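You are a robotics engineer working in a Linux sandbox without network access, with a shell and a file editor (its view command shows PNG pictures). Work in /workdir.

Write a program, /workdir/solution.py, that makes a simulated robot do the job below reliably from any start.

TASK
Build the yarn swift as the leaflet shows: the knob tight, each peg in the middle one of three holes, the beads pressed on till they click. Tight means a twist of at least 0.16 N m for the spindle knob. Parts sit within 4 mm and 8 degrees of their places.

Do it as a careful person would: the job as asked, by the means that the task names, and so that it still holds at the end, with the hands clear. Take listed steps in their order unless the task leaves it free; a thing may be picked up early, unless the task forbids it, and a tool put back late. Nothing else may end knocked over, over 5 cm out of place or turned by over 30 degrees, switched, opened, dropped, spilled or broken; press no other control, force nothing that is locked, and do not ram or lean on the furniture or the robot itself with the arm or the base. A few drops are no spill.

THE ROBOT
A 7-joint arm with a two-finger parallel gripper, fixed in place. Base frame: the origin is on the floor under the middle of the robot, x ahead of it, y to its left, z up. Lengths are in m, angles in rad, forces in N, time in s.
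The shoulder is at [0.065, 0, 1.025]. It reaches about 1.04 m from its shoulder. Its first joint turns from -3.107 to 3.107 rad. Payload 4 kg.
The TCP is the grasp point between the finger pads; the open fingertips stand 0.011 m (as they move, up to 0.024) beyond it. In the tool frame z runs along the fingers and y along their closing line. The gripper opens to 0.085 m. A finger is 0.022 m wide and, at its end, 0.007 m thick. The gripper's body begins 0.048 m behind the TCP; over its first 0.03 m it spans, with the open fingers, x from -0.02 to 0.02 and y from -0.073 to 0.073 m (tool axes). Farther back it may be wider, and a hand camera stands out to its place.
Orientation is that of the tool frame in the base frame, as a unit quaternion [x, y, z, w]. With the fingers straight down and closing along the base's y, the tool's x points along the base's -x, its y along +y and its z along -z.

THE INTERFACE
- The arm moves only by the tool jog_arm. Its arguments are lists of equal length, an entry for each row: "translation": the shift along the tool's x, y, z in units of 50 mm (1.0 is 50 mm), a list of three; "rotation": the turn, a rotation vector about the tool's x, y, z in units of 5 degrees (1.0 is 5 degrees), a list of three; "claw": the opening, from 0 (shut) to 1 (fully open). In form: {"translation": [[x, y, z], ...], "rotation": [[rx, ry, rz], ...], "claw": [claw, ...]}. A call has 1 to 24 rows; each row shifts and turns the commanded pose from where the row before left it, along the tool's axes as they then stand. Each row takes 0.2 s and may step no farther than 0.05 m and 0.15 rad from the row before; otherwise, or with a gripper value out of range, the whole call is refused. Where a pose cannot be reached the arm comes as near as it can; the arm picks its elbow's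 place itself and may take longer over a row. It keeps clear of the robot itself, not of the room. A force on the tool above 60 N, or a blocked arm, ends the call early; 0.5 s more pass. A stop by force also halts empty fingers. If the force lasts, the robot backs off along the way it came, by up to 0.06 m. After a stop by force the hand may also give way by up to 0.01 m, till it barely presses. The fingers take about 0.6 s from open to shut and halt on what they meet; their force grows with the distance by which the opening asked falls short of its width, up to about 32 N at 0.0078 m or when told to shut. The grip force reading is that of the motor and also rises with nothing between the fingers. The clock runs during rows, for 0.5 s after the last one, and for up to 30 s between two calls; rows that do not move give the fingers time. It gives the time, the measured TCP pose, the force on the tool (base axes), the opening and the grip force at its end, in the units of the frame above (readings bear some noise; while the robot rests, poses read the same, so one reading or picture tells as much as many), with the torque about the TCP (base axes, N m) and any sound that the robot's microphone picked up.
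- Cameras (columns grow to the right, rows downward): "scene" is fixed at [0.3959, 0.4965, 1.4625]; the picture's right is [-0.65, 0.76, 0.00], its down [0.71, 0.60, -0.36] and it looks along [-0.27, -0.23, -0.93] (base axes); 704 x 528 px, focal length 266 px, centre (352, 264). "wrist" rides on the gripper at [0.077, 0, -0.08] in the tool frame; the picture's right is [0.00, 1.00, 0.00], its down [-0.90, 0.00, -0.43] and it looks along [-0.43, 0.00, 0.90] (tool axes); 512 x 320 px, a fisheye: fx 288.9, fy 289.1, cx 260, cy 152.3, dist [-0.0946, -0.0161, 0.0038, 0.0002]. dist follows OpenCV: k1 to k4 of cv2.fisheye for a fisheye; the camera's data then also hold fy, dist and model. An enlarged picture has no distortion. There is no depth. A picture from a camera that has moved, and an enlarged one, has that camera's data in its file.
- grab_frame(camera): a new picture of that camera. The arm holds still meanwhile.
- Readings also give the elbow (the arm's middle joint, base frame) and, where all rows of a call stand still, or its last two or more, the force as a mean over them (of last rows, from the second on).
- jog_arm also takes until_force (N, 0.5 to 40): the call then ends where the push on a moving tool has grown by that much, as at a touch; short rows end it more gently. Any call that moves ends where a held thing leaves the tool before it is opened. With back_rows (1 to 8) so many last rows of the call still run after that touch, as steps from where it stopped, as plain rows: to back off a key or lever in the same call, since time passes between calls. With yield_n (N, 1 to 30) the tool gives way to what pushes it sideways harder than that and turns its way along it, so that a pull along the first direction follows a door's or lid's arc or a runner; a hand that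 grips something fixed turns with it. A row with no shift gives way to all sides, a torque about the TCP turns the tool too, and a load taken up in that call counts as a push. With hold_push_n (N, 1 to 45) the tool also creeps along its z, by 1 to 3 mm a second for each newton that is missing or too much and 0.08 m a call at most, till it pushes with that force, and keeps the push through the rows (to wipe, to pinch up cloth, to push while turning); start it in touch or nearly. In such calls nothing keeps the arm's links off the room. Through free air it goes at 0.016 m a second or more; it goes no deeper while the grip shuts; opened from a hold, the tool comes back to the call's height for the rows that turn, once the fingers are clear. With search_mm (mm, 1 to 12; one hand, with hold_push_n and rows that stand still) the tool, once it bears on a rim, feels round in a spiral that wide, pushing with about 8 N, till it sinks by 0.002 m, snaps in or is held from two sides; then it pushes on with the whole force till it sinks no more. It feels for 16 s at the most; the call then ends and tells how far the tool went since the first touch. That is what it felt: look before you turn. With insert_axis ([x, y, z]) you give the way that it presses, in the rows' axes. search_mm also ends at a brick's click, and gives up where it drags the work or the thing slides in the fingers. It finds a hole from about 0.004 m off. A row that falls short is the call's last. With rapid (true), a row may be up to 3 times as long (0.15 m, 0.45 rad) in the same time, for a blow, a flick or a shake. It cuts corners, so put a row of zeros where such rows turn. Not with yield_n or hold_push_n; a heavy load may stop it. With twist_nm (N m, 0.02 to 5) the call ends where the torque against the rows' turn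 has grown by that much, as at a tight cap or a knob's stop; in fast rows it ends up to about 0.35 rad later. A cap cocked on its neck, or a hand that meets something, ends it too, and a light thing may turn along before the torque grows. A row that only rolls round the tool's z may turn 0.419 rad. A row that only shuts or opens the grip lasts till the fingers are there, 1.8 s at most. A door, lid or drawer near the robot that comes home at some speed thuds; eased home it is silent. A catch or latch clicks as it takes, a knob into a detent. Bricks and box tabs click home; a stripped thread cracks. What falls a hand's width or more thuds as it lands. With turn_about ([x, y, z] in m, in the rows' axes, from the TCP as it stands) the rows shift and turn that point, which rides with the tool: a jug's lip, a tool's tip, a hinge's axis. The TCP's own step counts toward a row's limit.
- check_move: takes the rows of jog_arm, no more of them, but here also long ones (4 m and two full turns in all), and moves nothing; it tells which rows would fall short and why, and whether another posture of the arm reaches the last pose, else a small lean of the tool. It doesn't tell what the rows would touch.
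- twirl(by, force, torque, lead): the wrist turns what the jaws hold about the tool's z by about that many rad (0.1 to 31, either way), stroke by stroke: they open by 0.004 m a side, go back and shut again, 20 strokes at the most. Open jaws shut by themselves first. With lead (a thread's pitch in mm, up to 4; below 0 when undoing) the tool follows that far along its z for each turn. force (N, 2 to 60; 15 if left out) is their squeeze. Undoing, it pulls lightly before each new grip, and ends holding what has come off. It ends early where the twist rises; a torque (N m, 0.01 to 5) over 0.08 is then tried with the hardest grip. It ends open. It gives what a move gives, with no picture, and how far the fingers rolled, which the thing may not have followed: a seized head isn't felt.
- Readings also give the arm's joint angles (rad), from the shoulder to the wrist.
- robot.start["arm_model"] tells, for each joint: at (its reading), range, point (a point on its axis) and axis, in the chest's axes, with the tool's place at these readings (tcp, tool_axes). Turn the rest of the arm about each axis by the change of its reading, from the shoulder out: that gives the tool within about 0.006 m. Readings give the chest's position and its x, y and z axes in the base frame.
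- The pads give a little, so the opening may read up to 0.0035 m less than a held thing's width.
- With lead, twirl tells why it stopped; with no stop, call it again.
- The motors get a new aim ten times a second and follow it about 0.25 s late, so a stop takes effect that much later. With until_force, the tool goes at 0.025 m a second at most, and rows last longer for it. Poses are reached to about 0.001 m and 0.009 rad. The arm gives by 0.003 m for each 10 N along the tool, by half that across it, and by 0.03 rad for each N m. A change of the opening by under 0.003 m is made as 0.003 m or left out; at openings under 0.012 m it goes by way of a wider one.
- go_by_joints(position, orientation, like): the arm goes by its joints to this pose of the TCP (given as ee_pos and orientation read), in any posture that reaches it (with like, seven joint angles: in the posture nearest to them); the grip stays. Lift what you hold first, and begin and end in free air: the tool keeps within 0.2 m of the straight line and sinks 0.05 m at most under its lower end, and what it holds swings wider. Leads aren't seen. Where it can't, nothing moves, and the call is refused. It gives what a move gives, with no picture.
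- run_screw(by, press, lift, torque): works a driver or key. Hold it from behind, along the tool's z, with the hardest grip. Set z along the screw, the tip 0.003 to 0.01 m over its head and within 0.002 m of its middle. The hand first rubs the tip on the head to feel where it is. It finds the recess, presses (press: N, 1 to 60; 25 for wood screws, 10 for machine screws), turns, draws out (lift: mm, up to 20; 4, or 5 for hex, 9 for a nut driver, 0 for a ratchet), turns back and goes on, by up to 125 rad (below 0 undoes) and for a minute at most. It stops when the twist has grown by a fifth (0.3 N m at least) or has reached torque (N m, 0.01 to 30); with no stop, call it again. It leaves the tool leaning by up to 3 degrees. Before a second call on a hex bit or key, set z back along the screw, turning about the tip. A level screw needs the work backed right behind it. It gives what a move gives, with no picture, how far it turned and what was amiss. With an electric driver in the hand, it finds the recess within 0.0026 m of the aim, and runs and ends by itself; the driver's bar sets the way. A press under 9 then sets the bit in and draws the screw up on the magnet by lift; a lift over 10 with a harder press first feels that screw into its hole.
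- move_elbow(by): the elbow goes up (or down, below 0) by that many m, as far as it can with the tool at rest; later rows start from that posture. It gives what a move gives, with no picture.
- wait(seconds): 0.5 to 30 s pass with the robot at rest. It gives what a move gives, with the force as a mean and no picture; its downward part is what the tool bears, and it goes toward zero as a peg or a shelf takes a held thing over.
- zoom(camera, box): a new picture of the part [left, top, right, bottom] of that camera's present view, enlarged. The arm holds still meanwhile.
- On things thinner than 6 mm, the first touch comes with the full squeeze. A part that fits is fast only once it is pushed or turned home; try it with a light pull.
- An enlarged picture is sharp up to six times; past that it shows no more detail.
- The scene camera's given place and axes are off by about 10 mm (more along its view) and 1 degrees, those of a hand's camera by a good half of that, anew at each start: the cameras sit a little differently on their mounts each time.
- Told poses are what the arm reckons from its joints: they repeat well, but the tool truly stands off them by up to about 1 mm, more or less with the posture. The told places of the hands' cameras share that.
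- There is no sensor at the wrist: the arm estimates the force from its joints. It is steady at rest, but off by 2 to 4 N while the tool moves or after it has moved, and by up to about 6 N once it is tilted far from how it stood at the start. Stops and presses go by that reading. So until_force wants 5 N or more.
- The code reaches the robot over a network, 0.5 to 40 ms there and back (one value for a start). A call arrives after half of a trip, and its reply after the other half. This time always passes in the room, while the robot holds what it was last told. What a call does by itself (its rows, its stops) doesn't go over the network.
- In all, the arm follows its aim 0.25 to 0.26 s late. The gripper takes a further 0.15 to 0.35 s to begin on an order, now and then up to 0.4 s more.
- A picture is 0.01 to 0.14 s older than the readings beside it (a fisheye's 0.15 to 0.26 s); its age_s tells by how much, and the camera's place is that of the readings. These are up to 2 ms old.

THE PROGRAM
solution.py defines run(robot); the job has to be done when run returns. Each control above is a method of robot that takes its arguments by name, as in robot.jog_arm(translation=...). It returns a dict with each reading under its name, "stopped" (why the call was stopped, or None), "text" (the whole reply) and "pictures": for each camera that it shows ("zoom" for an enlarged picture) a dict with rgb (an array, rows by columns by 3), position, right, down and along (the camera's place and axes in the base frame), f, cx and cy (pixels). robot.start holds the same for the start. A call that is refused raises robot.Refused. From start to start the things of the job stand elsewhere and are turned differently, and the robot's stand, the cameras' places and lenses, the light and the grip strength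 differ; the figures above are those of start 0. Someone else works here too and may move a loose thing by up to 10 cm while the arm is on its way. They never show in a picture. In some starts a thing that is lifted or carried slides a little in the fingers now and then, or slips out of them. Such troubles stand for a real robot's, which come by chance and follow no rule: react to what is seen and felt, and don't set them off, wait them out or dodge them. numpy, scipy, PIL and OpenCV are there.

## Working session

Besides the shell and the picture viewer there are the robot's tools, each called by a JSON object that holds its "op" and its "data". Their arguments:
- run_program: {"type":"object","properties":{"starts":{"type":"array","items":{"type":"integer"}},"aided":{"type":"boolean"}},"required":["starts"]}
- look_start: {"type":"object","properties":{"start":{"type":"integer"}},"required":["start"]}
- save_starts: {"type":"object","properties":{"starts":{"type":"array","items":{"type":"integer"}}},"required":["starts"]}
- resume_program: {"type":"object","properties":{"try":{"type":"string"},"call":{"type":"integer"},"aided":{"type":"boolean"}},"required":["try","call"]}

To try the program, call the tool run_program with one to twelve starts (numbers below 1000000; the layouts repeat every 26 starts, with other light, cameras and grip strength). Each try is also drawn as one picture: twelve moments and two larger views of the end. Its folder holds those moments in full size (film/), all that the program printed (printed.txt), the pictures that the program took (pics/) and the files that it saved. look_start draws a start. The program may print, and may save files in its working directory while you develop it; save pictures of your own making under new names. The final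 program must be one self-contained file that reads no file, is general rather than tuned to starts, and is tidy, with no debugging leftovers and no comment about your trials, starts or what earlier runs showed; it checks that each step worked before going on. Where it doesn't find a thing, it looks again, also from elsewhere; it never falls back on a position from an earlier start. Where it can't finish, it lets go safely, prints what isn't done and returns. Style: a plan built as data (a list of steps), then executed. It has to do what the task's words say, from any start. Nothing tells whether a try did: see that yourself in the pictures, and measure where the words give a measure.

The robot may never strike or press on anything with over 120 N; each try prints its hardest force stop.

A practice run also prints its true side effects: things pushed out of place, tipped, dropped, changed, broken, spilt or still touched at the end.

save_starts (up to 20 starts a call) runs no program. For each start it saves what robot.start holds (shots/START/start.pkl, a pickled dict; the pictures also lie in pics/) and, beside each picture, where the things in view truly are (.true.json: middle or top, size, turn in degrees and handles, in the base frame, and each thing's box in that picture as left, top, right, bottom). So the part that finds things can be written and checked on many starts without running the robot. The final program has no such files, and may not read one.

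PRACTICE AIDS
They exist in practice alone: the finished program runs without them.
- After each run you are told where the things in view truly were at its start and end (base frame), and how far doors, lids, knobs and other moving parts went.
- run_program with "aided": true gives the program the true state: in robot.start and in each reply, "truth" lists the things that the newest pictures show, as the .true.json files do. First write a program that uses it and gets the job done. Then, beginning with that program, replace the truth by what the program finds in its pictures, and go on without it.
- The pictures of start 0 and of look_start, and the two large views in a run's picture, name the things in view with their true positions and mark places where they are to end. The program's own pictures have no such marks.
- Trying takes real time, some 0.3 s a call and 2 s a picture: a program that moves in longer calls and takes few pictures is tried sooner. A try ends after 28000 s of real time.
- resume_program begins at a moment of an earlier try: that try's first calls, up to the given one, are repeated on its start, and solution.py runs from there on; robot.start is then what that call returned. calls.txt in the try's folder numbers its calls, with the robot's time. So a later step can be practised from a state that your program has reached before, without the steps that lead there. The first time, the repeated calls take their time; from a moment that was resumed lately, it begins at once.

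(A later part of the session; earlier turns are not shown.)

View /tmp/m.png

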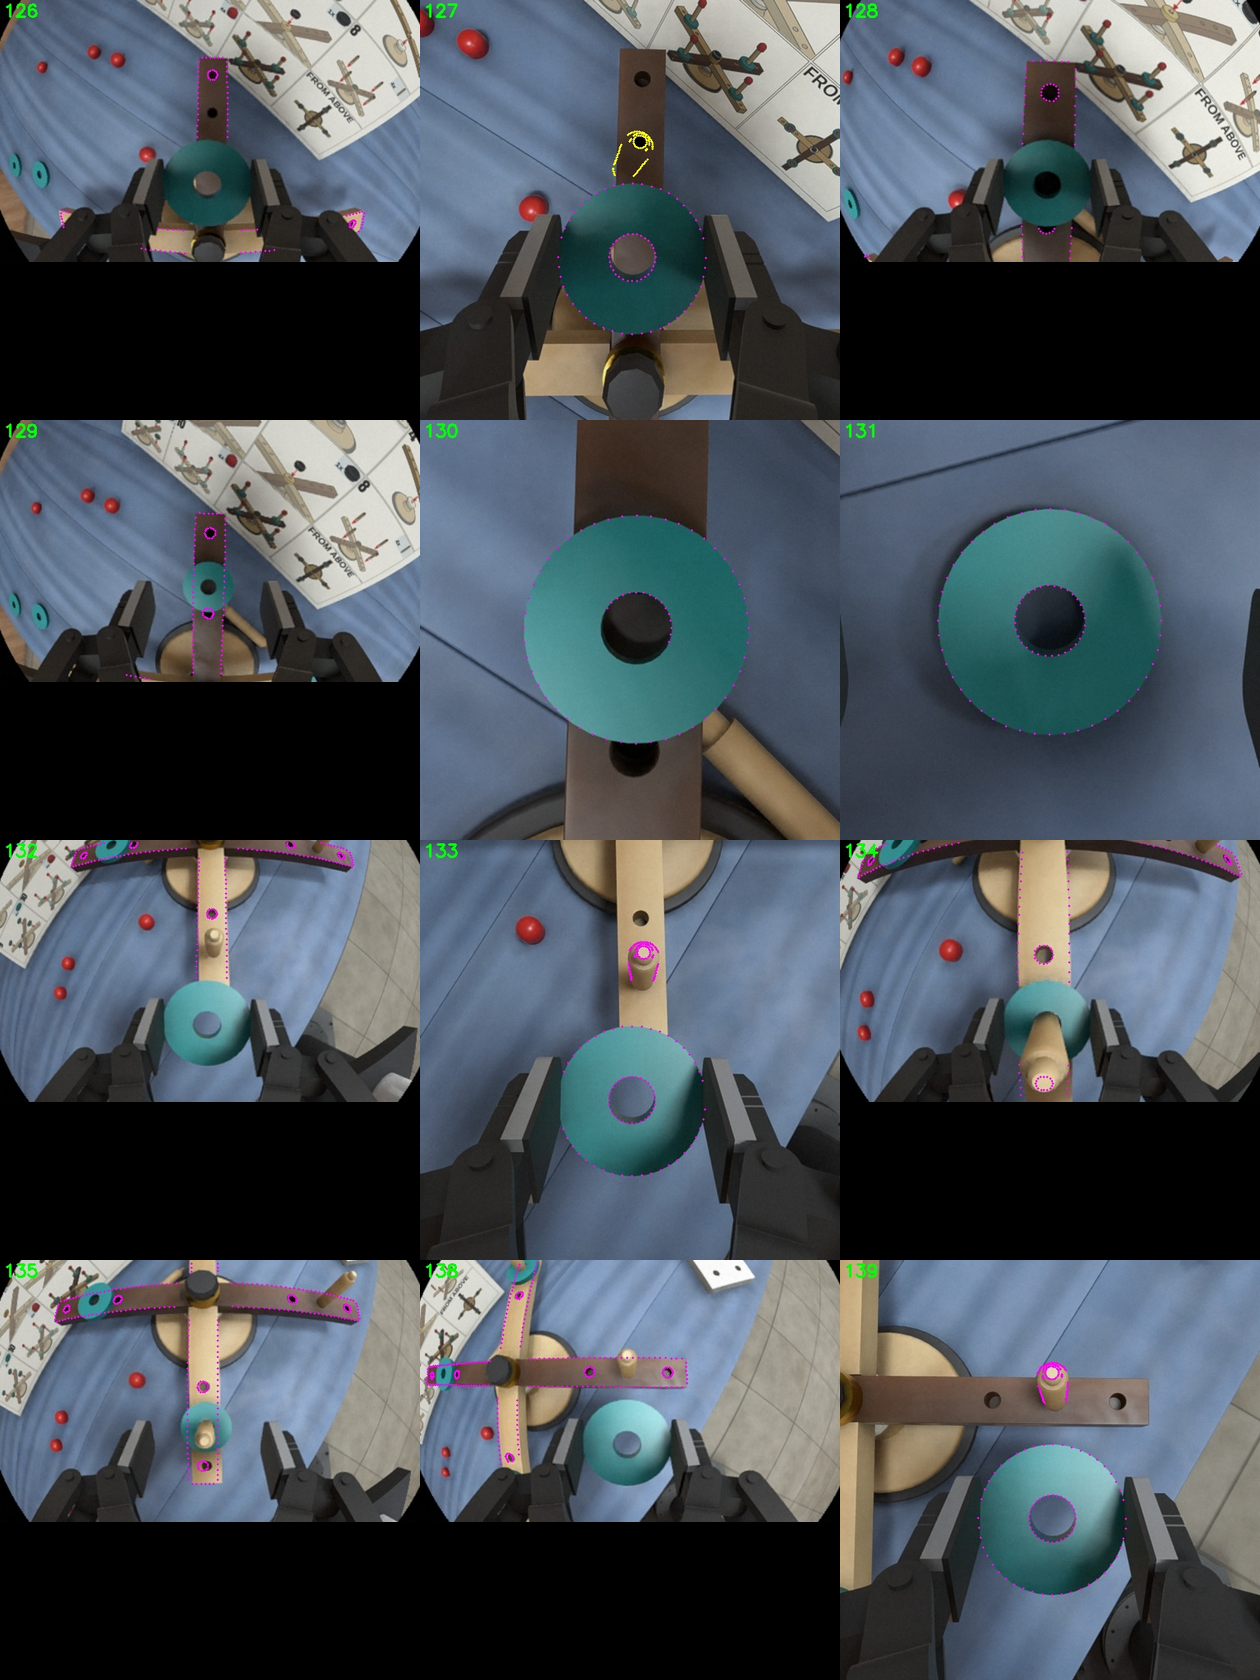

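```bash
cd /workdir; wc -l dev/p*.py dev/dbg.py; cat dev/mk.sh; cat dev/p6.py
```

```text
  316 dev/p1.py
  161 dev/p2.py
  299 dev/p3.py
  203 dev/p4.py
  212 dev/p5.py
  652 dev/p6.py
   69 dev/dbg.py
 1912 total
#!/bin/bash
# usage: mk.sh [extra python line]
cd /workdir; cat dev/p1.py dev/p2.py dev/p3.py dev/p4.py dev/p5.py dev/p6.py dev/dbg.py > solution.py; echo "$1" >> solution.py; python3 -c "import ast;ast.parse(open('solution.py').read())"; python3 -m pyflakes solution.py 2>/dev/null | head
# ---------------------------------------------------------------- the work

ATTEMPTS = 8
KNOB_TWIST = 0.3            # N m; well over the 0.16 that count as tight
KNOB_TURNS = 3.5            # a knob that is tight sooner than this sits cocked on its thread
HARDEST_PRESS = 42.0        # N
SEARCHES = ((10, 2.5), (20, 2.5), (20, 4), (24, 2.5))   # the push (N) and the spiral's width (mm)
HOVER = 0.0015              # parts are let go this far over their seats on the cross
SMALL = (BEARING, WASHER, COLLAR, KNOB, DISC, BEAD)


@dataclass(frozen=True)
class Step:
    title: str
    action: Callable
    kind: Kind = None
    depth: float = 0.0      # mm that the part goes down from where it meets its spindle, hole or peg
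    end: int = None         # the end of the cross, counted round from the pale arm's; None for the spindle
    finish: Callable = None


class Builder:
    """Carries out the steps of the plan."""

    def __init__(self, robot):
        self.robot = robot
        self.hand = Hand(robot)
        self.eye = Eye(self.hand)
        self.scene = Scene(self.eye)
        self.table_bearing = bearing(self.hand.pose.p)
        self.planned = None     # the pose that the swift is to have, with x along the pale arm
        self.cross = None       # the pose that it has
        self.done = {}          # the finished steps, with the things that they fitted
        self.hold = None        # the held part's pose in the tool's frame
        self.tried = []         # the attitudes of this step's earlier grips

    def attempt(self, step):
        if self.scene.held and not self.hand.holding:
            self.look_after_slip()
        self.done[step] = step.action(self, step)
        self.tried = []

    # Moving about

    @property
    def part(self):
        """The pose of the held part."""
        return self.hand.pose @ self.hold

    def in_hand(self):
        return Thing(self.scene.held.kind, self.part).solids() if self.scene.held else []

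    def balls(self):
        balls = hand_balls(max(self.hand.width, self.hand.opening))
        if not self.scene.held:
            return balls
        points = Thing(self.scene.held.kind, self.hold).surface()
        return np.vstack([balls, np.column_stack([points, np.zeros(len(points))])])

    def travel(self, goal):
        """Goes through free air, by the joints wherever their way keeps close to the route."""
        hand, balls, solids = self.hand, self.balls(), self.scene.solids()
        hand.aim = hand.pose
        route = plan_route(hand, goal, balls, solids)
        while route:
            slack = np.clip(0.4 * room([*solids, TABLETOP], route, balls), 0.003, 0.015)
            count, angles = plan_hop(hand, route, slack)
            if not (hand.hop(route[count - 1], angles) if count else hand.follow(route[:2])):
                hand.shift(0.02 * UP, 0.005)
                raise Trouble("the hand met something on its way")
            route = route[count or 2:]
        if norm(hand.pose.p - goal.p) > 0.008 or norm(turn_between(hand.pose.R, goal.R)) > 0.05:
            hand.settle(goal, within=3 * MM)

    def open_wide(self):
        """Gets empty fingers out of the camera's way."""
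        if not self.scene.held and self.hand.opening < FULL_OPENING:
            self.hand.set_opening(FULL_OPENING)

    def look_from(self, distance, lean, angle, charting=False):
        """Looks down on the table from this distance from the shoulder."""
        camera = at_height(SHOULDER + distance * heading(angle), TABLE + 0.38)
        self.travel(within_reach(self.eye.tool_for(camera, angle, lean * DEG, 0)))
        self.open_wide()
        self.scene.notice(charting)

    def look_over(self, point):
        distance = np.clip(radius(point) - 0.02, 0.36, 0.66)
        self.look_from(distance, np.interp(radius(point), (0.5, 0.85), (25, 45)), bearing(point))

    def look_after_slip(self):
        self.scene.forget(self.scene.held)
        self.scene.held = None
        self.hand.rest(2)
        self.look_over(self.hand.pose.p)

    # Getting ready

    def find_table(self, step):
        picture = self.robot.start["pictures"]["scene"]
        chart = Map(View(picture, told_pose(picture)), reach=1.2)
        points = chart.points[chart.bare & (np.abs(radius(chart.points) - 0.6) < 0.25)]
        if len(points):
            self.table_bearing = bearing(points.mean(0))

    def survey(self):
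        self.scene = Scene(self.eye)
        way = 1 if bearing(self.hand.pose.p) < self.table_bearing else -1
        for distance, lean, by in SURVEY:
            self.look_from(distance, lean, self.table_bearing + way * by * DEG, charting=True)

    def search(self, found):
        """Looks from one place after the other till found() holds."""
        for distance, lean, by in SECOND_LOOKS + SURVEY:
            if found():
                return True
            self.look_from(distance, lean, self.table_bearing + by * DEG)
        return found()

    def calibrate(self, step):
        """Finds how the camera really sits, by viewing a disc from all round."""
        self.survey()
        if not self.search(lambda: self.scene.of(DISC)):
            raise Lost("no disc is to be seen")
        solids, balls = self.scene.solids(), hand_balls(FULL_OPENING)

        def stands(disc):
            tools = [self.eye.tool_for(disc.top, bearing(disc.top) + by * DEG, lean * DEG, distance, aside)
                     for by, lean, distance, aside in CALIBRATION]
            return [tool for tool, free in zip(tools, room(solids, tools, balls))
                    if free > 0.022 and not overreach(tool) and least_strain(tool) < 5]

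        disc = max(self.scene.of(DISC), key=lambda disc: len(stands(disc)) - abs(radius(disc.top) - 0.58))
        sightings, pose = [], disc.pose
        for tool in stands(disc):
            self.travel(tool)
            view = self.eye.look(disc.top, 0.045)
            match = max((view.match(DISC, pose + rise * UP, 0.025, give=(5, 5, 8, 0, 0, 0))
                         for rise in (0, 0.006, -0.006)), key=lambda match: match.quality)
            if match.quality > 0.6:
                pose = match.pose
                sightings.append((view.camera, Thing(DISC, match.pose).top))
        if len(sightings) < 6:
            raise Trouble("too few views of the disc")
        self.eye.calibrate(sightings)

    def find_parts(self, step):
        self.survey()
        if not self.search(lambda: not self.scene.missing()):
            raise Lost("not found: " + ", ".join(kind.name for kind in self.scene.missing()))

    def make_room(self, step):
        """Slides the base within reach and takes away the parts over which the cross would stand."""
        if self.scene.held:
            self.put_aside()
        base = self.find(BASE)
        self.planned = self.planned or plan_swift(self.scene)
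        shift = flat(self.planned.p - base.pose.p)
        for thing in self.scene.loose(*SMALL):
            sweep = base.pose.p + np.linspace(0, 1, 5)[:, None] * shift
            crowded = norm(shift) > 0.008 and norm(thing.pose.p - sweep).min() < 0.082 + thing.kind.size[0] / 2 * MM
            later = swift_at(self.planned)[:{BEARING: 1, WASHER: 1, COLLAR: 3, KNOB: 3}.get(thing.kind)]
            pick = plan_pick(thing, thing.kind.leans[:2], self.scene.solids(thing, base) + solids_of(later))
            if thing in self.scene.things and (crowded or pick is None or pick.cost > 4 or pick.way_out[:2].any()):
                self.take(thing, ANY_LEAN)
                self.put_aside()
        if norm(shift) > 0.008:
            self.grasp(base, BASE.leans)
            self.hand.shift(flat(self.planned.p - self.part.p) + 0.0025 * UP, 0.002, still=2)
            self.hand.shift(-0.0025 * UP, still=1)
            self.let_go(upright(at_height(self.part.p, TABLE)), TABLE)
        self.cross = upright(base.pose.p, self.planned.yaw)

    # Taking and putting down

    def obstacles(self, thing):
        return self.scene.solids(thing, *self.scene.of(RACK)[:thing.kind is PEG])

    def find(self, kind):
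        """The handiest loose thing of this kind; if none is known, looks under the hand and then all over the table."""
        if not self.scene.loose(kind):
            self.look_over(self.hand.pose.p)
            if not self.search(lambda: self.scene.loose(kind)):
                raise Lost(f"the {kind.name} is nowhere to be seen")

        def cost(thing):
            pick = plan_pick(thing, kind.leans[:2], self.obstacles(thing))
            return (pick.cost if pick else 1000) + radius(thing.pose.p)

        return min(self.scene.loose(kind), key=cost)

    def grasp(self, thing, leans, use=lambda hold: 0.0):
        """Shuts the fingers on a thing and gives the way out. use(hold) is the cost of what is to be done with it."""
        kind, hand = thing.kind, self.hand

        def plan():
            def extra(tool, hold):
                return use(hold) + 2 * sum(norm(turn_between(tool.R, axes)) < 0.3 for axes in self.tried)

            pick = plan_pick(thing, leans, self.obstacles(thing), extra)
            if pick is None:
                self.uncover(thing)
                raise Trouble(f"the fingers couldn't get at the {kind.name}")
            return pick

        pick = plan()
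        yaw, lean = yaw_and_lean(pick.tool.R)
        self.travel(within_reach(self.eye.tool_for(at_height(thing.pose.p, TABLE), yaw, max(lean, 15 * DEG), 0.32)))
        self.open_wide()
        self.scene.notice()
        if thing not in self.scene.things:
            raise Trouble(f"the {kind.name} has been moved")
        pick = plan()
        self.tried.append(pick.tool.R)
        hand.set_opening(kind.width * MM + FINGER_PLAY)
        self.travel(pick.tool + pick.way_out)
        view = self.eye.look([thing.pose.p, thing.top], min(0.11, kind.size[0] / 2 * MM + 0.02))
        match = sight(view, kind, thing.pose, 0.014, self.scene.solids(thing))
        if match.quality < 0.4:
            self.scene.forget(thing)
            self.look_over(thing.pose.p)
            raise Trouble(f"the {kind.name} isn't where it was")
        change = match.pose @ thing.pose.inverse()
        thing.pose = match.pose
        self.pinch(kind, change @ pick.tool, pick.way_out)
        self.scene.held, self.hold = thing, hand.pose.inverse() @ change @ pick.part
        self.hold = self.hold + (0, -self.hold.p[1], 0)
        return pick.way_out

    def pinch(self, kind, tool, way_out):
        """Goes in to this pose and shuts the fingers; backs out unless they then hold a part of this kind."""
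        hand = self.hand
        hand.settle(tool + 0.7 * way_out, within=1.2 * MM)
        reached = self.approach(tool)
        if reached:
            hand.settle(tool, within=0.8 * MM)
            hand.set_opening(0)
        if not reached or abs(hand.width - kind.width * MM) > 0.003:
            hand.set_opening(kind.width * MM + FINGER_PLAY)
            hand.line(tool + way_out, 0.008)
            raise Trouble(f"the fingers missed the {kind.name}")
        hand.holding = hand.width

    def take(self, thing, leans, use=lambda hold: 0.0):
        way_out = self.grasp(thing, leans, use)
        self.hand.shift(way_out * (1 if way_out[:2].any() else 0.55), 0.006)

    def uncover(self, thing):
        """Makes room for the fingers round a thing: turns the cross away from it, or takes a neighbour aside."""
        swift = [other for other in self.scene.things if other.fitted]
        rest = self.scene.solids(thing, *swift)
        for angle in np.array([0, 10, -10, 20, -20, 30, -30, 45, -45] if self.crossed() else []) * DEG:
            angle += wrap(self.planned.yaw - self.cross.yaw, np.pi / 2)
            turned = [Thing(other.kind, about(self.cross.p, angle) @ other.pose) for other in swift]
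            clear = distance_to(rest, np.vstack([other.surface() for other in turned[1:]])).min() > 0.005
            if abs(angle) > 4 * DEG and clear and plan_pick(thing, thing.kind.leans, rest + solids_of(turned)):
                return self.turn_cross(angle)
        for other in sorted(self.scene.loose(*SMALL), key=lambda other: norm(other.pose.p - thing.pose.p)):
            if other is not thing and distance_to(thing.solids(), other.pose.p) < 0.07:
                if plan_pick(other, ANY_LEAN, self.obstacles(other)):
                    self.take(other, ANY_LEAN)
                    return self.put_aside()
        self.scene.forget(thing)
        self.look_over(thing.pose.p)

    def approach(self, tool):
        """Goes to this pose with care; False if something is in the way."""
        for _ in range(3):
            before = self.hand.pose.p
            if self.hand.line(tool, 0.004, until_force=9) or norm(self.hand.pose.p - tool.p) < 2.5 * MM:
                return True
            if norm(self.hand.pose.p - before) < 2 * MM:
                break
        return False

    def lower(self, seat, beyond):
        """Lowers the held part till it bears or is this far beyond seat. Gives its height over seat."""
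        for _ in range(3):
            before = self.part.p[2]
            way = (self.hand.aim @ self.hold).p[2] - seat.p[2] + beyond
            if way < 0.5 * MM or self.hand.shift(-way * UP, 0.0025, until_force=9) or before - self.part.p[2] < 1.5 * MM:
                break
        return self.part.p[2] - seat.p[2]

    def release(self, kind, clear_of):
        """Opens the fingers round a part of this kind and lifts them over this height."""
        hand = self.hand
        hand.set_opening(kind.width * MM + FINGER_PLAY)
        hand.line(highest_above(hand.pose, max(hand.pose.p[2] + 0.05, clear_of + 0.04)), 0.008)

    def let_go(self, pose, clear_of):
        """Releases the held part, which then has this pose."""
        thing, self.scene.held = self.scene.held, None
        thing.pose = pose
        self.release(thing.kind, max(clear_of, thing.top[2]))
        return thing

    def put_aside(self):
        thing = self.scene.held
        thing.pose = self.part
        later = solids_of(swift_at(self.planned)) if self.planned else []
        place = plan_spot(self.scene, thing, self.scene.solids() + later)
        seat = plan_seat(thing.kind, self.hold, place, 0.035, self.scene.solids())[1]
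        if seat is None:
            raise Trouble(f"the {thing.kind.name} can't be put down")
        self.travel((seat + 0.033 * UP) @ self.hold.inverse())
        self.lower(seat, beyond=0.002)
        self.let_go(Pose(at_height(self.part.p, TABLE), seat.R), TABLE)

    # Keeping track of the swift, whose arms turn at the lightest touch
< truncated lines 323-365 >
        """Looks from high up for where the swift stands and how its arms lie."""
        for by in np.array([0, 40, -40]) * DEG:
            self.travel(within_reach(self.eye.tool_for(self.cross.p, bearing(self.cross.p) + by, 20 * DEG, 0.45)))
            view = self.eye.look(self.cross.p, 0.25)
            if self.measure_swift(view) or self.measure_swift(view, 0.11):
                return
        raise Lost("the swift is nowhere to be seen")

    def turn_cross(self, angle):
        """Takes the cross by an end and turns it."""
        hand, goal = self.hand, self.cross.yaw + angle
        arms = self.scene.of(PALE_ARM) + self.scene.of(DARK_ARM)
        hand.set_opening(CROSS.width * MM + FINGER_PLAY)
        for _ in range(3):
            self.travel(plan_turn(self.cross, wrap(goal - self.cross.yaw), self.scene.solids(*arms)) + 0.06 * UP)
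            if self.watch_arms() < 2 * DEG:
                break
        angle = wrap(goal - self.cross.yaw)
        self.pinch(CROSS, plan_turn(self.cross, angle, self.scene.solids(*arms)), 0.06 * UP)
        turns = np.linspace(0, angle, 2 + int(abs(angle) / (1.5 * DEG)))[1:]
        hand.follow([about(self.cross.p, by) @ hand.aim for by in turns], still=3)
        self.move_swift(about(self.cross.p, angle))
        self.release(CROSS, TABLE)
        self.watch_arms()

    # Fitting

    def carrier(self, step):
        """The thing that takes this step's part, and where the part first meets it, in that thing's frame."""
        if step.end is None:
            return self.scene.of(BASE)[0], BASE.size[2] * MM * UP
        if step.kind is not PEG:
            peg, = (thing for earlier, thing in self.done.items() if earlier.kind is PEG and earlier.end == step.end)
            return peg, PEG.size[2] * MM * UP
        arm = self.scene.of((PALE_ARM, DARK_ARM)[step.end % 2])[0]
        holes = [np.array([way * PEG_RADIUS, 0, arm.kind.size[2] * MM]) for way in (-1, 1)]
        return arm, max(holes, key=lambda hole: arm.pose.R @ hole @ heading(self.cross.yaw + step.end * np.pi / 2))

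    def place(self, step):
        """The part's pose when it is home."""
        carrier, mouth = self.carrier(step)
        return upright(carrier.pose.out(mouth) - step.depth * MM * UP, self.cross.yaw + (step.kind is DARK_ARM) * np.pi / 2)

    def seat(self, step, hold):
        """The cost of getting the part home in this hold, and its pose there, turned to suit."""
        place, carrier = self.place(step), self.carrier(step)[0]
        beside = [thing for thing in self.scene.things if thing is carrier or thing.fitted and
                  (thing.kind.period == np.pi or norm(flat(thing.pose.p - place.p)) < 0.02)]
        return plan_seat(step.kind, hold, place, step.depth * MM + 0.004, self.scene.solids(*beside), step.end is not None)

    def fetch(self, step):
        if not any(base.fitted or norm(base.pose.p - self.planned.p) < 0.015 for base in self.scene.of(BASE)):
            self.make_room(step)
        if self.scene.held and (self.scene.held.kind is not step.kind or self.seat(step, self.hold)[1] is None):
            self.put_aside()
        if self.scene.held:
            return
        astray = wrap(self.planned.yaw - self.cross.yaw, np.pi / 2)
        if self.crossed() and abs(astray) > 15 * DEG and not self.tried:
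            self.tried.append(self.hand.pose.R)
            self.turn_cross(astray)
        thing, costs = self.find(step.kind), {}

        def use(hold):
            if hold.p.tobytes() not in costs:
                costs[hold.p.tobytes()] = min(self.seat(step, hold)[0], 100)
            return costs[hold.p.tobytes()]

        if step.kind is KNOB and not plan_pick(thing, KNOB.leans, self.obstacles(thing)):
            self.take(thing, ANY_LEAN)
            self.put_aside()
        self.take(thing, step.kind.leans, use)

    def measure_hold(self, view):
        """Finds how the part sits in the fingers, where it may have slid or tipped."""
        kind, part = self.scene.held.kind, self.part
        give = (5, 2, 3, 1, 1 if kind in (BEAD, KNOB) else 5, 8 if kind is KNOB else 2 * (kind.period > 0))
        best = view.match(kind, part, 0.006, give=give, axes=part.R)
        pinch = Pose(self.hand.pose.out([0, 0, fingertip(self.hand.width) - 0.006]), part.R)
        for tip, drop in ((0, 0), (0, 6), (12, 0), (-12, 0), (25, 0), (-25, 0)):
            if best.quality > 0.6:
                break
            start = pinch @ Pose(-drop * MM * UP, turn([0, tip * DEG, 0])) @ pinch.inverse() @ part
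            match = view.match(kind, start, 0.014, give=give, axes=part.R)
            best = match if match.quality > best.quality + 0.08 else best
        if best.quality < 0.35:
            self.put_aside()
            raise Trouble(f"the {kind.name} doesn't sit well in the fingers")
        self.hold = self.hand.pose.inverse() @ best.pose

    def measure_carrier(self, view, carrier):
        """Finds exactly where a fitted thing is, and with it the rest."""
        hiding = self.scene.solids(carrier) + self.in_hand()
        turns = carrier.kind.period > 0
        give = (3, 3, 0, 1, 1, 0) if carrier.kind is PEG else (5, 5, 0, 0, 0, 4 * turns)
        match = view.match(carrier.kind, carrier.pose, 0.012, hiding, give=give)
        if match.quality < 0.4:
            self.inspect()
            raise Trouble("the swift isn't where it was")
        if carrier.kind is BASE:
            self.move_swift(Pose(match.pose.p - self.cross.p))
        elif turns:
            self.move_swift(match.pose @ carrier.pose.inverse())
        carrier.pose = match.pose

    def stand_by(self, step):
        """Holds the part beside its place, where the camera sees both. Gives the part's pose when it is home."""
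        kind, seat = step.kind, self.seat(step, self.hold)[1]
        if seat is None:
            raise Trouble(f"the {kind.name}'s place is out of reach")
        mouth = seat.p + step.depth * MM * UP + 0.008 * heading(np.arange(8) * np.pi / 4)
        aside = 0.03 + kind.size[1] / 2 * MM
        stands = []
        for rank, way in enumerate([-seat.R[:, 0], seat.R[:, 1], -seat.R[:, 1], seat.R[:, 0]]):
            part = seat + ((step.depth + 20) * MM * UP + aside * way)
            tool = part @ self.hold.inverse()
            shown = self.eye.foresee(tool).shows(mouth, others=Thing(kind, part).solids()).mean()
            clearance = room(self.scene.solids(), [tool], self.balls())[0]
            stands.append((0.1 * rank - 2 * shown + 200 * overreach(tool) + 200 * max(0, 0.012 - clearance), tool))
        self.travel(min(stands, key=lambda stand: stand[0])[1])
        return seat

    def aim(self, step):
        """Sees the held part and its place in one picture, and sets the part just over it. Gives its seat."""
        kind = step.kind
        for _ in range(3):
            yaw = self.stand_by(step).yaw - self.cross.yaw
            if step.end is None and kind is not DARK_ARM or self.watch_arms() < 3 * DEG:
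                break
        carrier, mouth = self.carrier(step)
        ends = [self.part.p, self.part.out(kind.size[2] * MM * UP)]
        view = self.eye.look([carrier.pose.out(mouth), *ends], 0.07 if step.end is None else 0.04)
        self.measure_hold(view)
        if kind is DARK_ARM:
            self.measure_carrier(view, self.scene.of(PALE_ARM)[0])
        self.measure_carrier(view, carrier)
        seat = upright(self.place(step).p, self.cross.yaw + yaw)
        over = (seat + (step.depth + 4) * MM * UP) @ self.hold.inverse()
        self.hand.line(over + 0.008 * UP, 0.012)
        self.hand.settle(over, self.hold.p)
        return seat

    def back_out(self, step, seat, why):
        """Lifts the held part off its place again and gives up this attempt."""
        self.hand.shift(max(0.0, seat.p[2] + (step.depth + 12) * MM - self.part.p[2]) * UP, 0.002)
        raise Trouble(f"the {step.kind.name} {why}")

    def insert(self, step, seat, beyond=0.001, home=0.004):
        """Lowers the part till it is within home of its seat, feeling round where it bears on the spindle."""
        hand, gap = self.hand, self.lower(seat, beyond)
        for push, width in SEARCHES if step.end is None else []:
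            if gap > home:
                hand.follow([], still=4, hold_push_n=push, search_mm=width, insert_axis=(-UP @ hand.pose.R).tolist())
                hand.aim = hand.pose
                gap = self.lower(seat, beyond)
        if gap > home:
            self.back_out(step, seat, "doesn't go on")

    def unload(self, seat):
        """Raises the held part slowly to just over its seat: a cross that springs back level shakes its pegs out."""
        for _ in range(3):
            short = seat.p[2] + HOVER - self.part.p[2]
            if short > 0.7 * MM:
                self.hand.shift(short * UP, 0.001, still=2)

    def set_on_cross(self, step, seat):
        self.insert(step, seat, beyond=-HOVER)
        self.unload(seat)
        self.measure_swift(self.eye.wide())
        if norm(flat(self.place(step).p - self.part.p)) > 0.005:
            self.back_out(step, seat, "has gone past its place")

    def click_on(self, step, seat):
        hand, unloaded = self.hand, self.hand.force[2]
        hand.heard = ""
        self.insert(step, seat, beyond=0.002, home=0.003)
        while not hand.heard and hand.force[2] < unloaded + HARDEST_PRESS and self.part.p[2] > seat.p[2] - 0.015:
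            if not hand.shift(-1.5 * MM * UP, still=2):
                break
        self.unload(seat)
        if not hand.heard:
            self.back_out(step, seat, "doesn't click")

    def twirl(self, by, torque):
        """Turns the knob; gives the angle and whether the twist has reached torque."""
        hand = self.hand
        hand.holding = 0.0
        hand.note(self.robot.twirl(by=by, force=15, torque=torque, lead=float(np.sign(by))))
        hand.aim = hand.pose
        return abs(hand.reply.get("fingers rolled", 0.0)), "rose to the torque" in (hand.reply["stopped"] or "")

    def screw_on(self, step, seat):
        self.insert(step, seat, home=0.0095)
        rolled = 0.0
        for _ in range(8):
            angle, tight = self.twirl(20, KNOB_TWIST)
            rolled += angle
            if tight and rolled > KNOB_TURNS * 2 * np.pi:
                return
            if tight:
                rolled -= self.twirl(-rolled - np.pi, 2 * KNOB_TWIST)[0]
        raise Lost("the knob doesn't get tight")

    def fit(self, step):
        self.fetch(step)
        seat = self.aim(step)
        step.finish(self, step, seat)
        seat = upright(self.place(step).p, seat.yaw)
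        thing = self.let_go(seat, seat.p[2] + step.depth * MM)
        thing.fitted = self.scene.of(BASE)[0].fitted = True
        self.watch_arms()
        if not self.sees(thing):
            self.scene.forget(thing)
            raise Trouble(f"the {step.kind.name} isn't in its place")
        return thing

    def sees(self, thing):
        """Whether a fitted part sits in its place, as seen from here or else from other sides."""
        kind = thing.kind
        for by in np.array([0, 50, -50]) * DEG:
            if by:
                self.travel(within_reach(self.eye.tool_for(thing.top, bearing(thing.top) + by, 25 * DEG, 0.24)))
                self.watch_arms()
            view = self.eye.look([thing.pose.p, thing.top], min(0.1, kind.size[0] / 2 * MM + 0.02))
            match = view.match(kind, thing.pose, 0.005, self.scene.solids(thing) + self.in_hand(),
                               give=(3, 3, 5, 1, 1, 8 * (kind.period > 0)),
                               yaws=np.array([0, 12, -12] if kind is KNOB else [0]) * DEG)
            if match.quality > 0.35 and abs(match.pose.p[2] - thing.pose.p[2]) < 0.007:
                return True
        return False

    def inspect(self, step=None):
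        """Looks the swift over; the steps whose parts have come off its arms are to be done again."""
        self.find_swift()
        fitted = {earlier: thing for earlier, thing in self.done.items() if earlier.end is not None}
        capped = [earlier.end for earlier in fitted if earlier.kind is BEAD]
        gone = [earlier for earlier, thing in fitted.items()
                if not (earlier.kind is PEG and earlier.end in capped or self.sees(thing))]
        for earlier in gone:
            self.scene.forget(self.done.pop(earlier))
        if gone:
            raise Trouble("come undone: " + ", ".join(earlier.title for earlier in gone))

    def withdraw(self, step=None):
        """Puts down what the fingers hold and takes the hand up and away from the work."""
        if self.scene.held and self.hand.holding:
            self.put_aside()
        self.scene.held = None
        away = at_height(SHOULDER + 0.42 * heading(self.table_bearing), TABLE + 0.32)
        self.travel(Pose(away, attitude(self.table_bearing, 10 * DEG)))

    def give_up(self):
        try:
            self.withdraw()
        except (Trouble, self.robot.Refused):
            self.hand.set_opening(self.hand.width + FINGER_PLAY)


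def solids_of(things):
    return [solid for thing in things for solid in thing.solids()]


def fitting(title, kind, depth, finish, end=None):
    return Step(title, Builder.fit, kind, depth, end, finish)


PLAN = [
    Step("find the table", Builder.find_table),
    Step("calibrate the hand camera", Builder.calibrate),
    Step("find the parts", Builder.find_parts),
    Step("make room round the base", Builder.make_room),
    fitting("ball bearing on the spindle", BEARING, 66, Builder.insert),
    fitting("thrust washer on the bearing", WASHER, 55, Builder.insert),
    fitting("pale arm, notch up", PALE_ARM, 46, Builder.insert),
    fitting("dark arm across it, notch down", DARK_ARM, 46, Builder.insert),
    fitting("brass collar on the arms", COLLAR, 24, Builder.insert),
    fitting("knob, screwed tight", KNOB, 11.5, Builder.screw_on),
    *[fitting(f"peg {end + 1} in its middle hole", PEG, 17.2, Builder.set_on_cross, end) for end in range(4)],
    Step("check the pegs", Builder.inspect),
    *[fitting(f"disc {end + 1} over its peg", DISC, 83.8, Builder.set_on_cross, end) for end in range(4)],
    *[fitting(f"bead {end + 1}, clicked on", BEAD, 9, Builder.click_on, end) for end in range(4)],
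    Step("check the discs and beads", Builder.inspect),
    Step("hand clear", Builder.withdraw),
]


def run(robot):
    builder, failures = Builder(robot), Counter()
    while to_do := [step for step in PLAN if step not in builder.done]:
        step = to_do[0]
        try:
            builder.attempt(step)
        except (Trouble, robot.Refused) as trouble:
            print(f"{step.title}: {trouble}")
            failures[step] += 1
            if isinstance(trouble, Lost) or failures[step] >= ATTEMPTS:
                print("Not done: " + "; ".join(later.title for later in PLAN[:-1] if later not in builder.done))
                return builder.give_up()
    print("The yarn swift is built.")
```

```bash
cd /workdir; sed -n 320,368p dev/p6.py; cat dev/p1.py
```

```text
        return BASE, self.cross

    def move_swift(self, change):
        """Takes note that the base, with all that is on it, has made this move."""
        for thing in self.scene.things:
            if thing.fitted or thing.kind is BASE:
                thing.pose = change @ thing.pose
        self.cross = change @ self.cross

    def measure_swift(self, view, reach=0.004):
        """Finds how the swift has shifted, by up to reach, and how its arms have turned. False if it doesn't show."""
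        kind, pose = self.landmark()
        for half in np.minimum([2 * DEG, np.pi], kind.period / 2):
            yaws = np.linspace(-half, half, 2 * round(half / (1.6 * DEG)) + 1)
            match = view.match(kind, pose, reach, self.in_hand(), give=(1, 1, 0, 0, 0, 3 * (half > 0)), yaws=yaws)
            if match.quality > 0.5:
                break
        if match.quality > 0.35:
            self.move_swift(match.pose @ pose.inverse())
        return match.quality > 0.35

    def watch_arms(self):
        """Waits till the arms, if any are on, stand still. Gives the angle by which they had turned."""
        first = self.cross.yaw
        for _ in range(10 * (self.landmark()[0] is not BASE)):
            last = self.cross.yaw
            if not self.measure_swift(self.eye.wide()):
                self.find_swift()
                return np.pi
            if abs(wrap(self.cross.yaw - last)) < 0.3 * DEG:
                break
        return abs(wrap(self.cross.yaw - first))

    def find_swift(self):
        """Looks from high up for where the swift stands and how its arms lie."""
        for by in np.array([0, 40, -40]) * DEG:
            self.travel(within_reach(self.eye.tool_for(self.cross.p, bearing(self.cross.p) + by, 20 * DEG, 0.45)))
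            view = self.eye.look(self.cross.p, 0.25)
            if self.measure_swift(view) or self.measure_swift(view, 0.11):
                return
        raise Lost("the swift is nowhere to be seen")

    def turn_cross(self, angle):
        """Takes the cross by an end and turns it."""
        hand, goal = self.hand, self.cross.yaw + angle
        arms = self.scene.of(PALE_ARM) + self.scene.of(DARK_ARM)
        hand.set_opening(CROSS.width * MM + FINGER_PLAY)
        for _ in range(3):
            self.travel(plan_turn(self.cross, wrap(goal - self.cross.yaw), self.scene.solids(*arms)) + 0.06 * UP)
"""Builds the yarn swift: finds the parts with the hand camera and fits them in the leaflet's order."""
from collections import Counter
from contextlib import suppress
from dataclasses import dataclass, field, replace
from typing import Callable

import cv2
import numpy as np
from scipy.optimize import least_squares
from scipy.spatial.transform import Rotation

MM = 1e-3
DEG = np.pi / 180
UP = np.array([0.0, 0.0, 1.0])
TABLE = 0.74


class Trouble(Exception):
    """An attempt at a step went wrong."""


class Lost(Trouble):
    """A part is nowhere to be found; trying again won't help."""


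# ---------------------------------------------------------------- geometry

def wrap(angle, period=2 * np.pi):
    return (angle + period / 2) % period - period / 2


def heading(angle):
    """Level unit vectors at these angles from the x axis."""
    angle = np.asarray(angle, float)
    return np.stack([np.cos(angle), np.sin(angle), np.zeros_like(angle)], -1)


def turn(vector):
    return Rotation.from_rotvec(vector).as_matrix()


def turn_between(a, b):
    """The rotation vector from axes a to axes b, given in a."""
    return Rotation.from_matrix(a.T @ b).as_rotvec()


def norm(v):
    return np.linalg.norm(v, axis=-1)


def flat(v):
    return np.asarray(v) * (1, 1, 0)


def at_height(p, z):
    return np.array([p[0], p[1], z])


@dataclass(frozen=True)
class Pose:
    p: np.ndarray
    R: np.ndarray = field(default_factory=lambda: np.eye(3))

    def __matmul__(self, other):
        return Pose(self.out(other.p), self.R @ other.R)

    def __add__(self, shift):
        return Pose(self.p + shift, self.R)

    def inverse(self):
        back = np.linalg.inv(self.R)
        return Pose(-back @ self.p, back)

    def out(self, points):
        return np.asarray(points) @ self.R.T + self.p

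    def into(self, points):
        return (points - self.p) @ self.R

    @property
    def yaw(self):
        return np.arctan2(self.R[1, 0], self.R[0, 0])

    @property
    def tilt(self):
        return np.arccos(np.clip(self.R[2, 2], -1, 1))


def upright(p, yaw=0.0):
    return Pose(np.asarray(p, float), turn(yaw * UP))


def about(axis, angle):
    """A turn about the vertical through this point."""
    return upright(axis, angle) @ Pose(-axis)


@dataclass(frozen=True)
class Solid:
    """A box, or with round=True a cylinder about z of radius half[0]."""
    pose: Pose
    half: np.ndarray
    round: bool = False

    def distance(self, points):
        q = np.abs(self.pose.into(points))
        if self.round:
            q = np.stack([np.hypot(q[..., 0], q[..., 1]), q[..., 2]], -1) - self.half[::2]
        else:
            q = q - self.half
        return norm(np.maximum(q, 0)) + np.minimum(q.max(-1), 0)

    def surface(self):
        """Points along its edges, about a centimetre apart."""
        x, y, z = self.half
        if self.round:
            rim = x * heading(np.arange(20) * np.pi / 10)
            points = [rim + up * UP for up in np.linspace(-z, z, int(z / 0.006) + 2)]
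        else:
            points = [[(along, a, b) for a in (-y, y) for b in (-z, z)]
                      for along in np.linspace(-x, x, int(x / 0.006) + 2)]
        return self.pose.out(np.vstack(points))


def cylinder(radius, low, high):
    return Solid(Pose(UP * (low + high) / 2 * MM), np.array([radius, radius, (high - low) / 2]) * MM, True)


def block(x0, x1, width, low, high):
    return Solid(Pose(np.array([x0 + x1, 0, low + high]) / 2 * MM), np.array([x1 - x0, width, high - low]) / 2 * MM)


def distance_to(solids, points):
    nearest = np.full(points.shape[:-1], np.inf)
    for solid in solids:
        nearest = np.minimum(nearest, solid.distance(points))
    return nearest


# ---------------------------------------------------------------- the parts
# A part's frame has its origin in the middle of its underside. Sizes are in mm here. An outline is a
# list of edges, each a row of points with a row of tangents, as seen from an eye in the part's frame.

def circle(radius, z, x=0.0, n=48):
    out = heading(np.arange(n) * 2 * np.pi / n)
    return radius * out + (x, 0, z), np.cross(UP, out)


def near_arc(radius, z, eye, n=16):
    half = 0.85 * np.arccos(min(1.0, radius / max(norm(eye[:2]), 1e-6)))
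    out = heading(np.arctan2(eye[1], eye[0]) + np.linspace(-half, half, n if half > 0.3 else 0))
    return radius * out + z * UP, np.cross(UP, out)


def segment(a, b, n):
    a, b = np.array(a, float), np.array(b, float)
    return a + (np.arange(n)[:, None] + 0.5) / n * (b - a), np.tile((b - a) / norm(b - a), (n, 1))


def flanks(radius, low, high, eye, n=12):
    away = norm(eye[:2])
    if away < 1.6 * radius:
        return []
    sides = radius * heading(np.arctan2(eye[1], eye[0]) + np.array([-1, 1]) * np.arccos(radius / away))
    return [segment(side + low * UP, side + high * UP, n) for side in sides]


def dome(radius, z, eye, n=48):
    """The contour of a ball, where it lies on the ball's upper half."""
    sight = eye - z * UP
    away = norm(sight)
    axes = np.linalg.svd(sight[None])[2]
    out = heading(np.arange(n) * 2 * np.pi / n) @ axes[[1, 2, 0]]
    points = sight * (radius / away) ** 2 + out * radius * np.sqrt(1 - (radius / away) ** 2)
    upper = points[:, 2] > -1.0
    return points[upper] + z * UP, np.cross(sight / away, out)[upper]


def ring_outline(height, *radii):
    return lambda eye: [circle(r, height, n=48 if r > 10 else 32) for r in radii]


def base_outline(eye):
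    return [circle(75.3, 5.5, n=72), circle(66, 15.5, n=72), circle(20.8, 40.6), circle(2, 108, n=20),
            *flanks(4.7, 46, 92, eye)]


def arm_outline(notched_top):
    def outline(eye):
        edges = [circle(5.2, 11 if notched_top else 22, n=32)]
        for end in (-1, 1):
            edges += [circle(5.25, 22, x=end * x, n=32) for x in (100, 140, 180)]
            edges += [segment((end * 18, y, 22), (end * 198, y, 22), 45) for y in (-15, 15)]
            edges += [segment((end * x, -13, 22), (end * x, 13, 22), 8) for x in (200, 15.4)[:1 + notched_top]]
        return edges
    return outline


def cross_outline(eye):
    edges = [circle(5.25, 22, x=x, n=16) for x in (100, 180)] + [segment((200, -13, 22), (200, 13, 22), 6)]
    edges += [segment((28, y, 22), (198, y, 22), 30) for y in (-15, 15)]
    quarters = [turn(k * np.pi / 2 * UP) for k in range(4)]
    return [(points @ quarter, tangents @ quarter) for points, tangents in edges for quarter in quarters]


def knob_outline(eye):
    """The ten-sided top, the edges that bound the knob, and its round neck."""
    edges = [near_arc(14, 0, eye)]
    for side in range(10):
        out = heading((side + 0.5) * np.pi / 5)
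        facets = [-UP, out, 0.8 * out + 0.6 * UP, UP]
        for (r, z), below, above in zip([(17, 6), (17, 14), (14.05, 18)], facets, facets[1:]):
            a, b = r * heading(np.array([side, side + 1]) * np.pi / 5) + z * UP
            if z == 18 or (below @ (eye - a)) * (above @ (eye - a)) < 0:
                edges.append(segment(0.9 * a + 0.1 * b, 0.1 * a + 0.9 * b, 7))
    return edges


def peg_outline(eye):
    far_side = -flat(eye)
    return [circle(2.72, 101, n=24), near_arc(3.97, 99.4, far_side), near_arc(7, 89.7, far_side, 24),
            near_arc(7, 16.5, eye, 20), *flanks(7, 20, 86, eye, 16), *flanks(3.97, 93, 99, eye, 4)]


def bead_outline(eye):
    return [dome(10.95, 9.5, eye), near_arc(10.95, 0, eye, 20)]


def rack_outline(eye):
    corners = 50 * np.array([[1, 1, 0], [-1, 1, 0], [-1, -1, 0], [1, -1, 0], [1, 1, 0]]) + 21 * UP
    return [segment(a, b, 20) for a, b in zip(corners, corners[1:])]


# Colours are judged as (red, green, blue), scaled so that the table's brightness is 1.

def red(c):
    return c[0] > 1.5 * c[1]


def teal(c):
    return c[1] > 1.2 * c[0]


def plain(c):
    return not red(c) and not teal(c)


def light(c):
    return plain(c) and c[1] ** 2 > 1.22 * c[2]


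def dark(c):
    return plain(c) and not light(c)


@dataclass(frozen=True, eq=False)
class Kind:
    name: str
    outline: Callable
    solids: tuple
    size: tuple             # length, breadth and height (mm)
    colour: Callable
    count: int = 1
    period: float = 0.0     # the turn after which it looks the same; 0 if it is round
    width: float = 0.0      # between the fingers (mm)
    grip: tuple = (0, 1.5)  # x and z (mm) of the fingers' lowest corner
    leans: tuple = (25, 35, 15, 50)     # of the fingers from the part's axis (degrees), the best first


def ring(name, colour, height, *radii, **more):
    across = 2 * radii[0]
    return Kind(name, ring_outline(height, *radii), (cylinder(radii[0], 0, height),), (across, across, height),
                colour, width=across, **more)


BASE = Kind("base", base_outline, (cylinder(75, 0, 5.5), cylinder(66, 0, 15.5), cylinder(42, 0, 23),
                                   cylinder(20.8, 0, 40.6), cylinder(4.7, 0, 94), cylinder(2, 0, 108)),
            (150, 150, 108), light, width=10, grip=(0, 55), leans=(25, 35))
BEARING = ring("ball bearing", plain, 11, 20, 16.3, 9, 5.1)
WASHER = ring("thrust washer", light, 9, 25, 5.1)
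COLLAR = ring("brass collar", plain, 12, 17.9, 5.1)
DISC = ring("yarn rest disc", teal, 10, 23.9, 7.5, count=4, leans=(30, 40, 50))
PALE_ARM = Kind("pale arm", arm_outline(True),
                (block(-200, -15.4, 30, 0, 22), block(15.4, 200, 30, 0, 22), block(-16, 16, 30, 0, 11)),
                (400, 30, 22), light, period=np.pi, width=30, leans=(10, 20, 30))
DARK_ARM = Kind("dark arm", arm_outline(False), (block(-200, 200, 30, 0, 22),),
                (400, 30, 22), dark, period=np.pi, width=30, grip=(-30, 1.5), leans=(10, 20, 30))
KNOB = Kind("spindle knob", knob_outline, (cylinder(16.5, 6, 14), cylinder(13.5, 0, 18)),
            (34, 34, 18), dark, period=np.pi / 5, width=32.5, leans=(0,))
PEG = Kind("yarn peg", peg_outline, (cylinder(5, 0, 16), cylinder(6.9, 16, 89), cylinder(3, 89, 101)),
           (14, 14, 101), plain, count=4, width=14, grip=(0, 57), leans=(20, 27, 12, 35))
BEAD = Kind("peg bead", bead_outline, (cylinder(10.9, 0, 10), cylinder(6, 0, 18)),
            (22, 22, 20), red, count=4, width=22)
RACK = Kind("peg rack", rack_outline, (block(-50, 50, 100, 0, 21),), (100, 100, 21), light, period=np.pi / 2)
CROSS = Kind("cross", cross_outline, (), (400, 400, 22), plain, period=np.pi / 2, width=30, grip=(-185, 8))
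KINDS = (BASE, RACK, PALE_ARM, DARK_ARM, BEARING, WASHER, COLLAR, KNOB, DISC, BEAD, PEG)
RACK_HOLES = np.array([(x, y, 4.7) for x in (-25, 25) for y in (-25, 25)]) * MM


@dataclass(eq=False)
class Thing:
    kind: Kind
    pose: Pose
    fitted: bool = False

    def solids(self):
        return [replace(s, pose=self.pose @ s.pose) for s in self.kind.solids]

    def surface(self):
        return np.vstack([s.surface() for s in self.solids()])

    @property
    def top(self):
        return self.pose.out(self.kind.size[2] * MM * UP)
```

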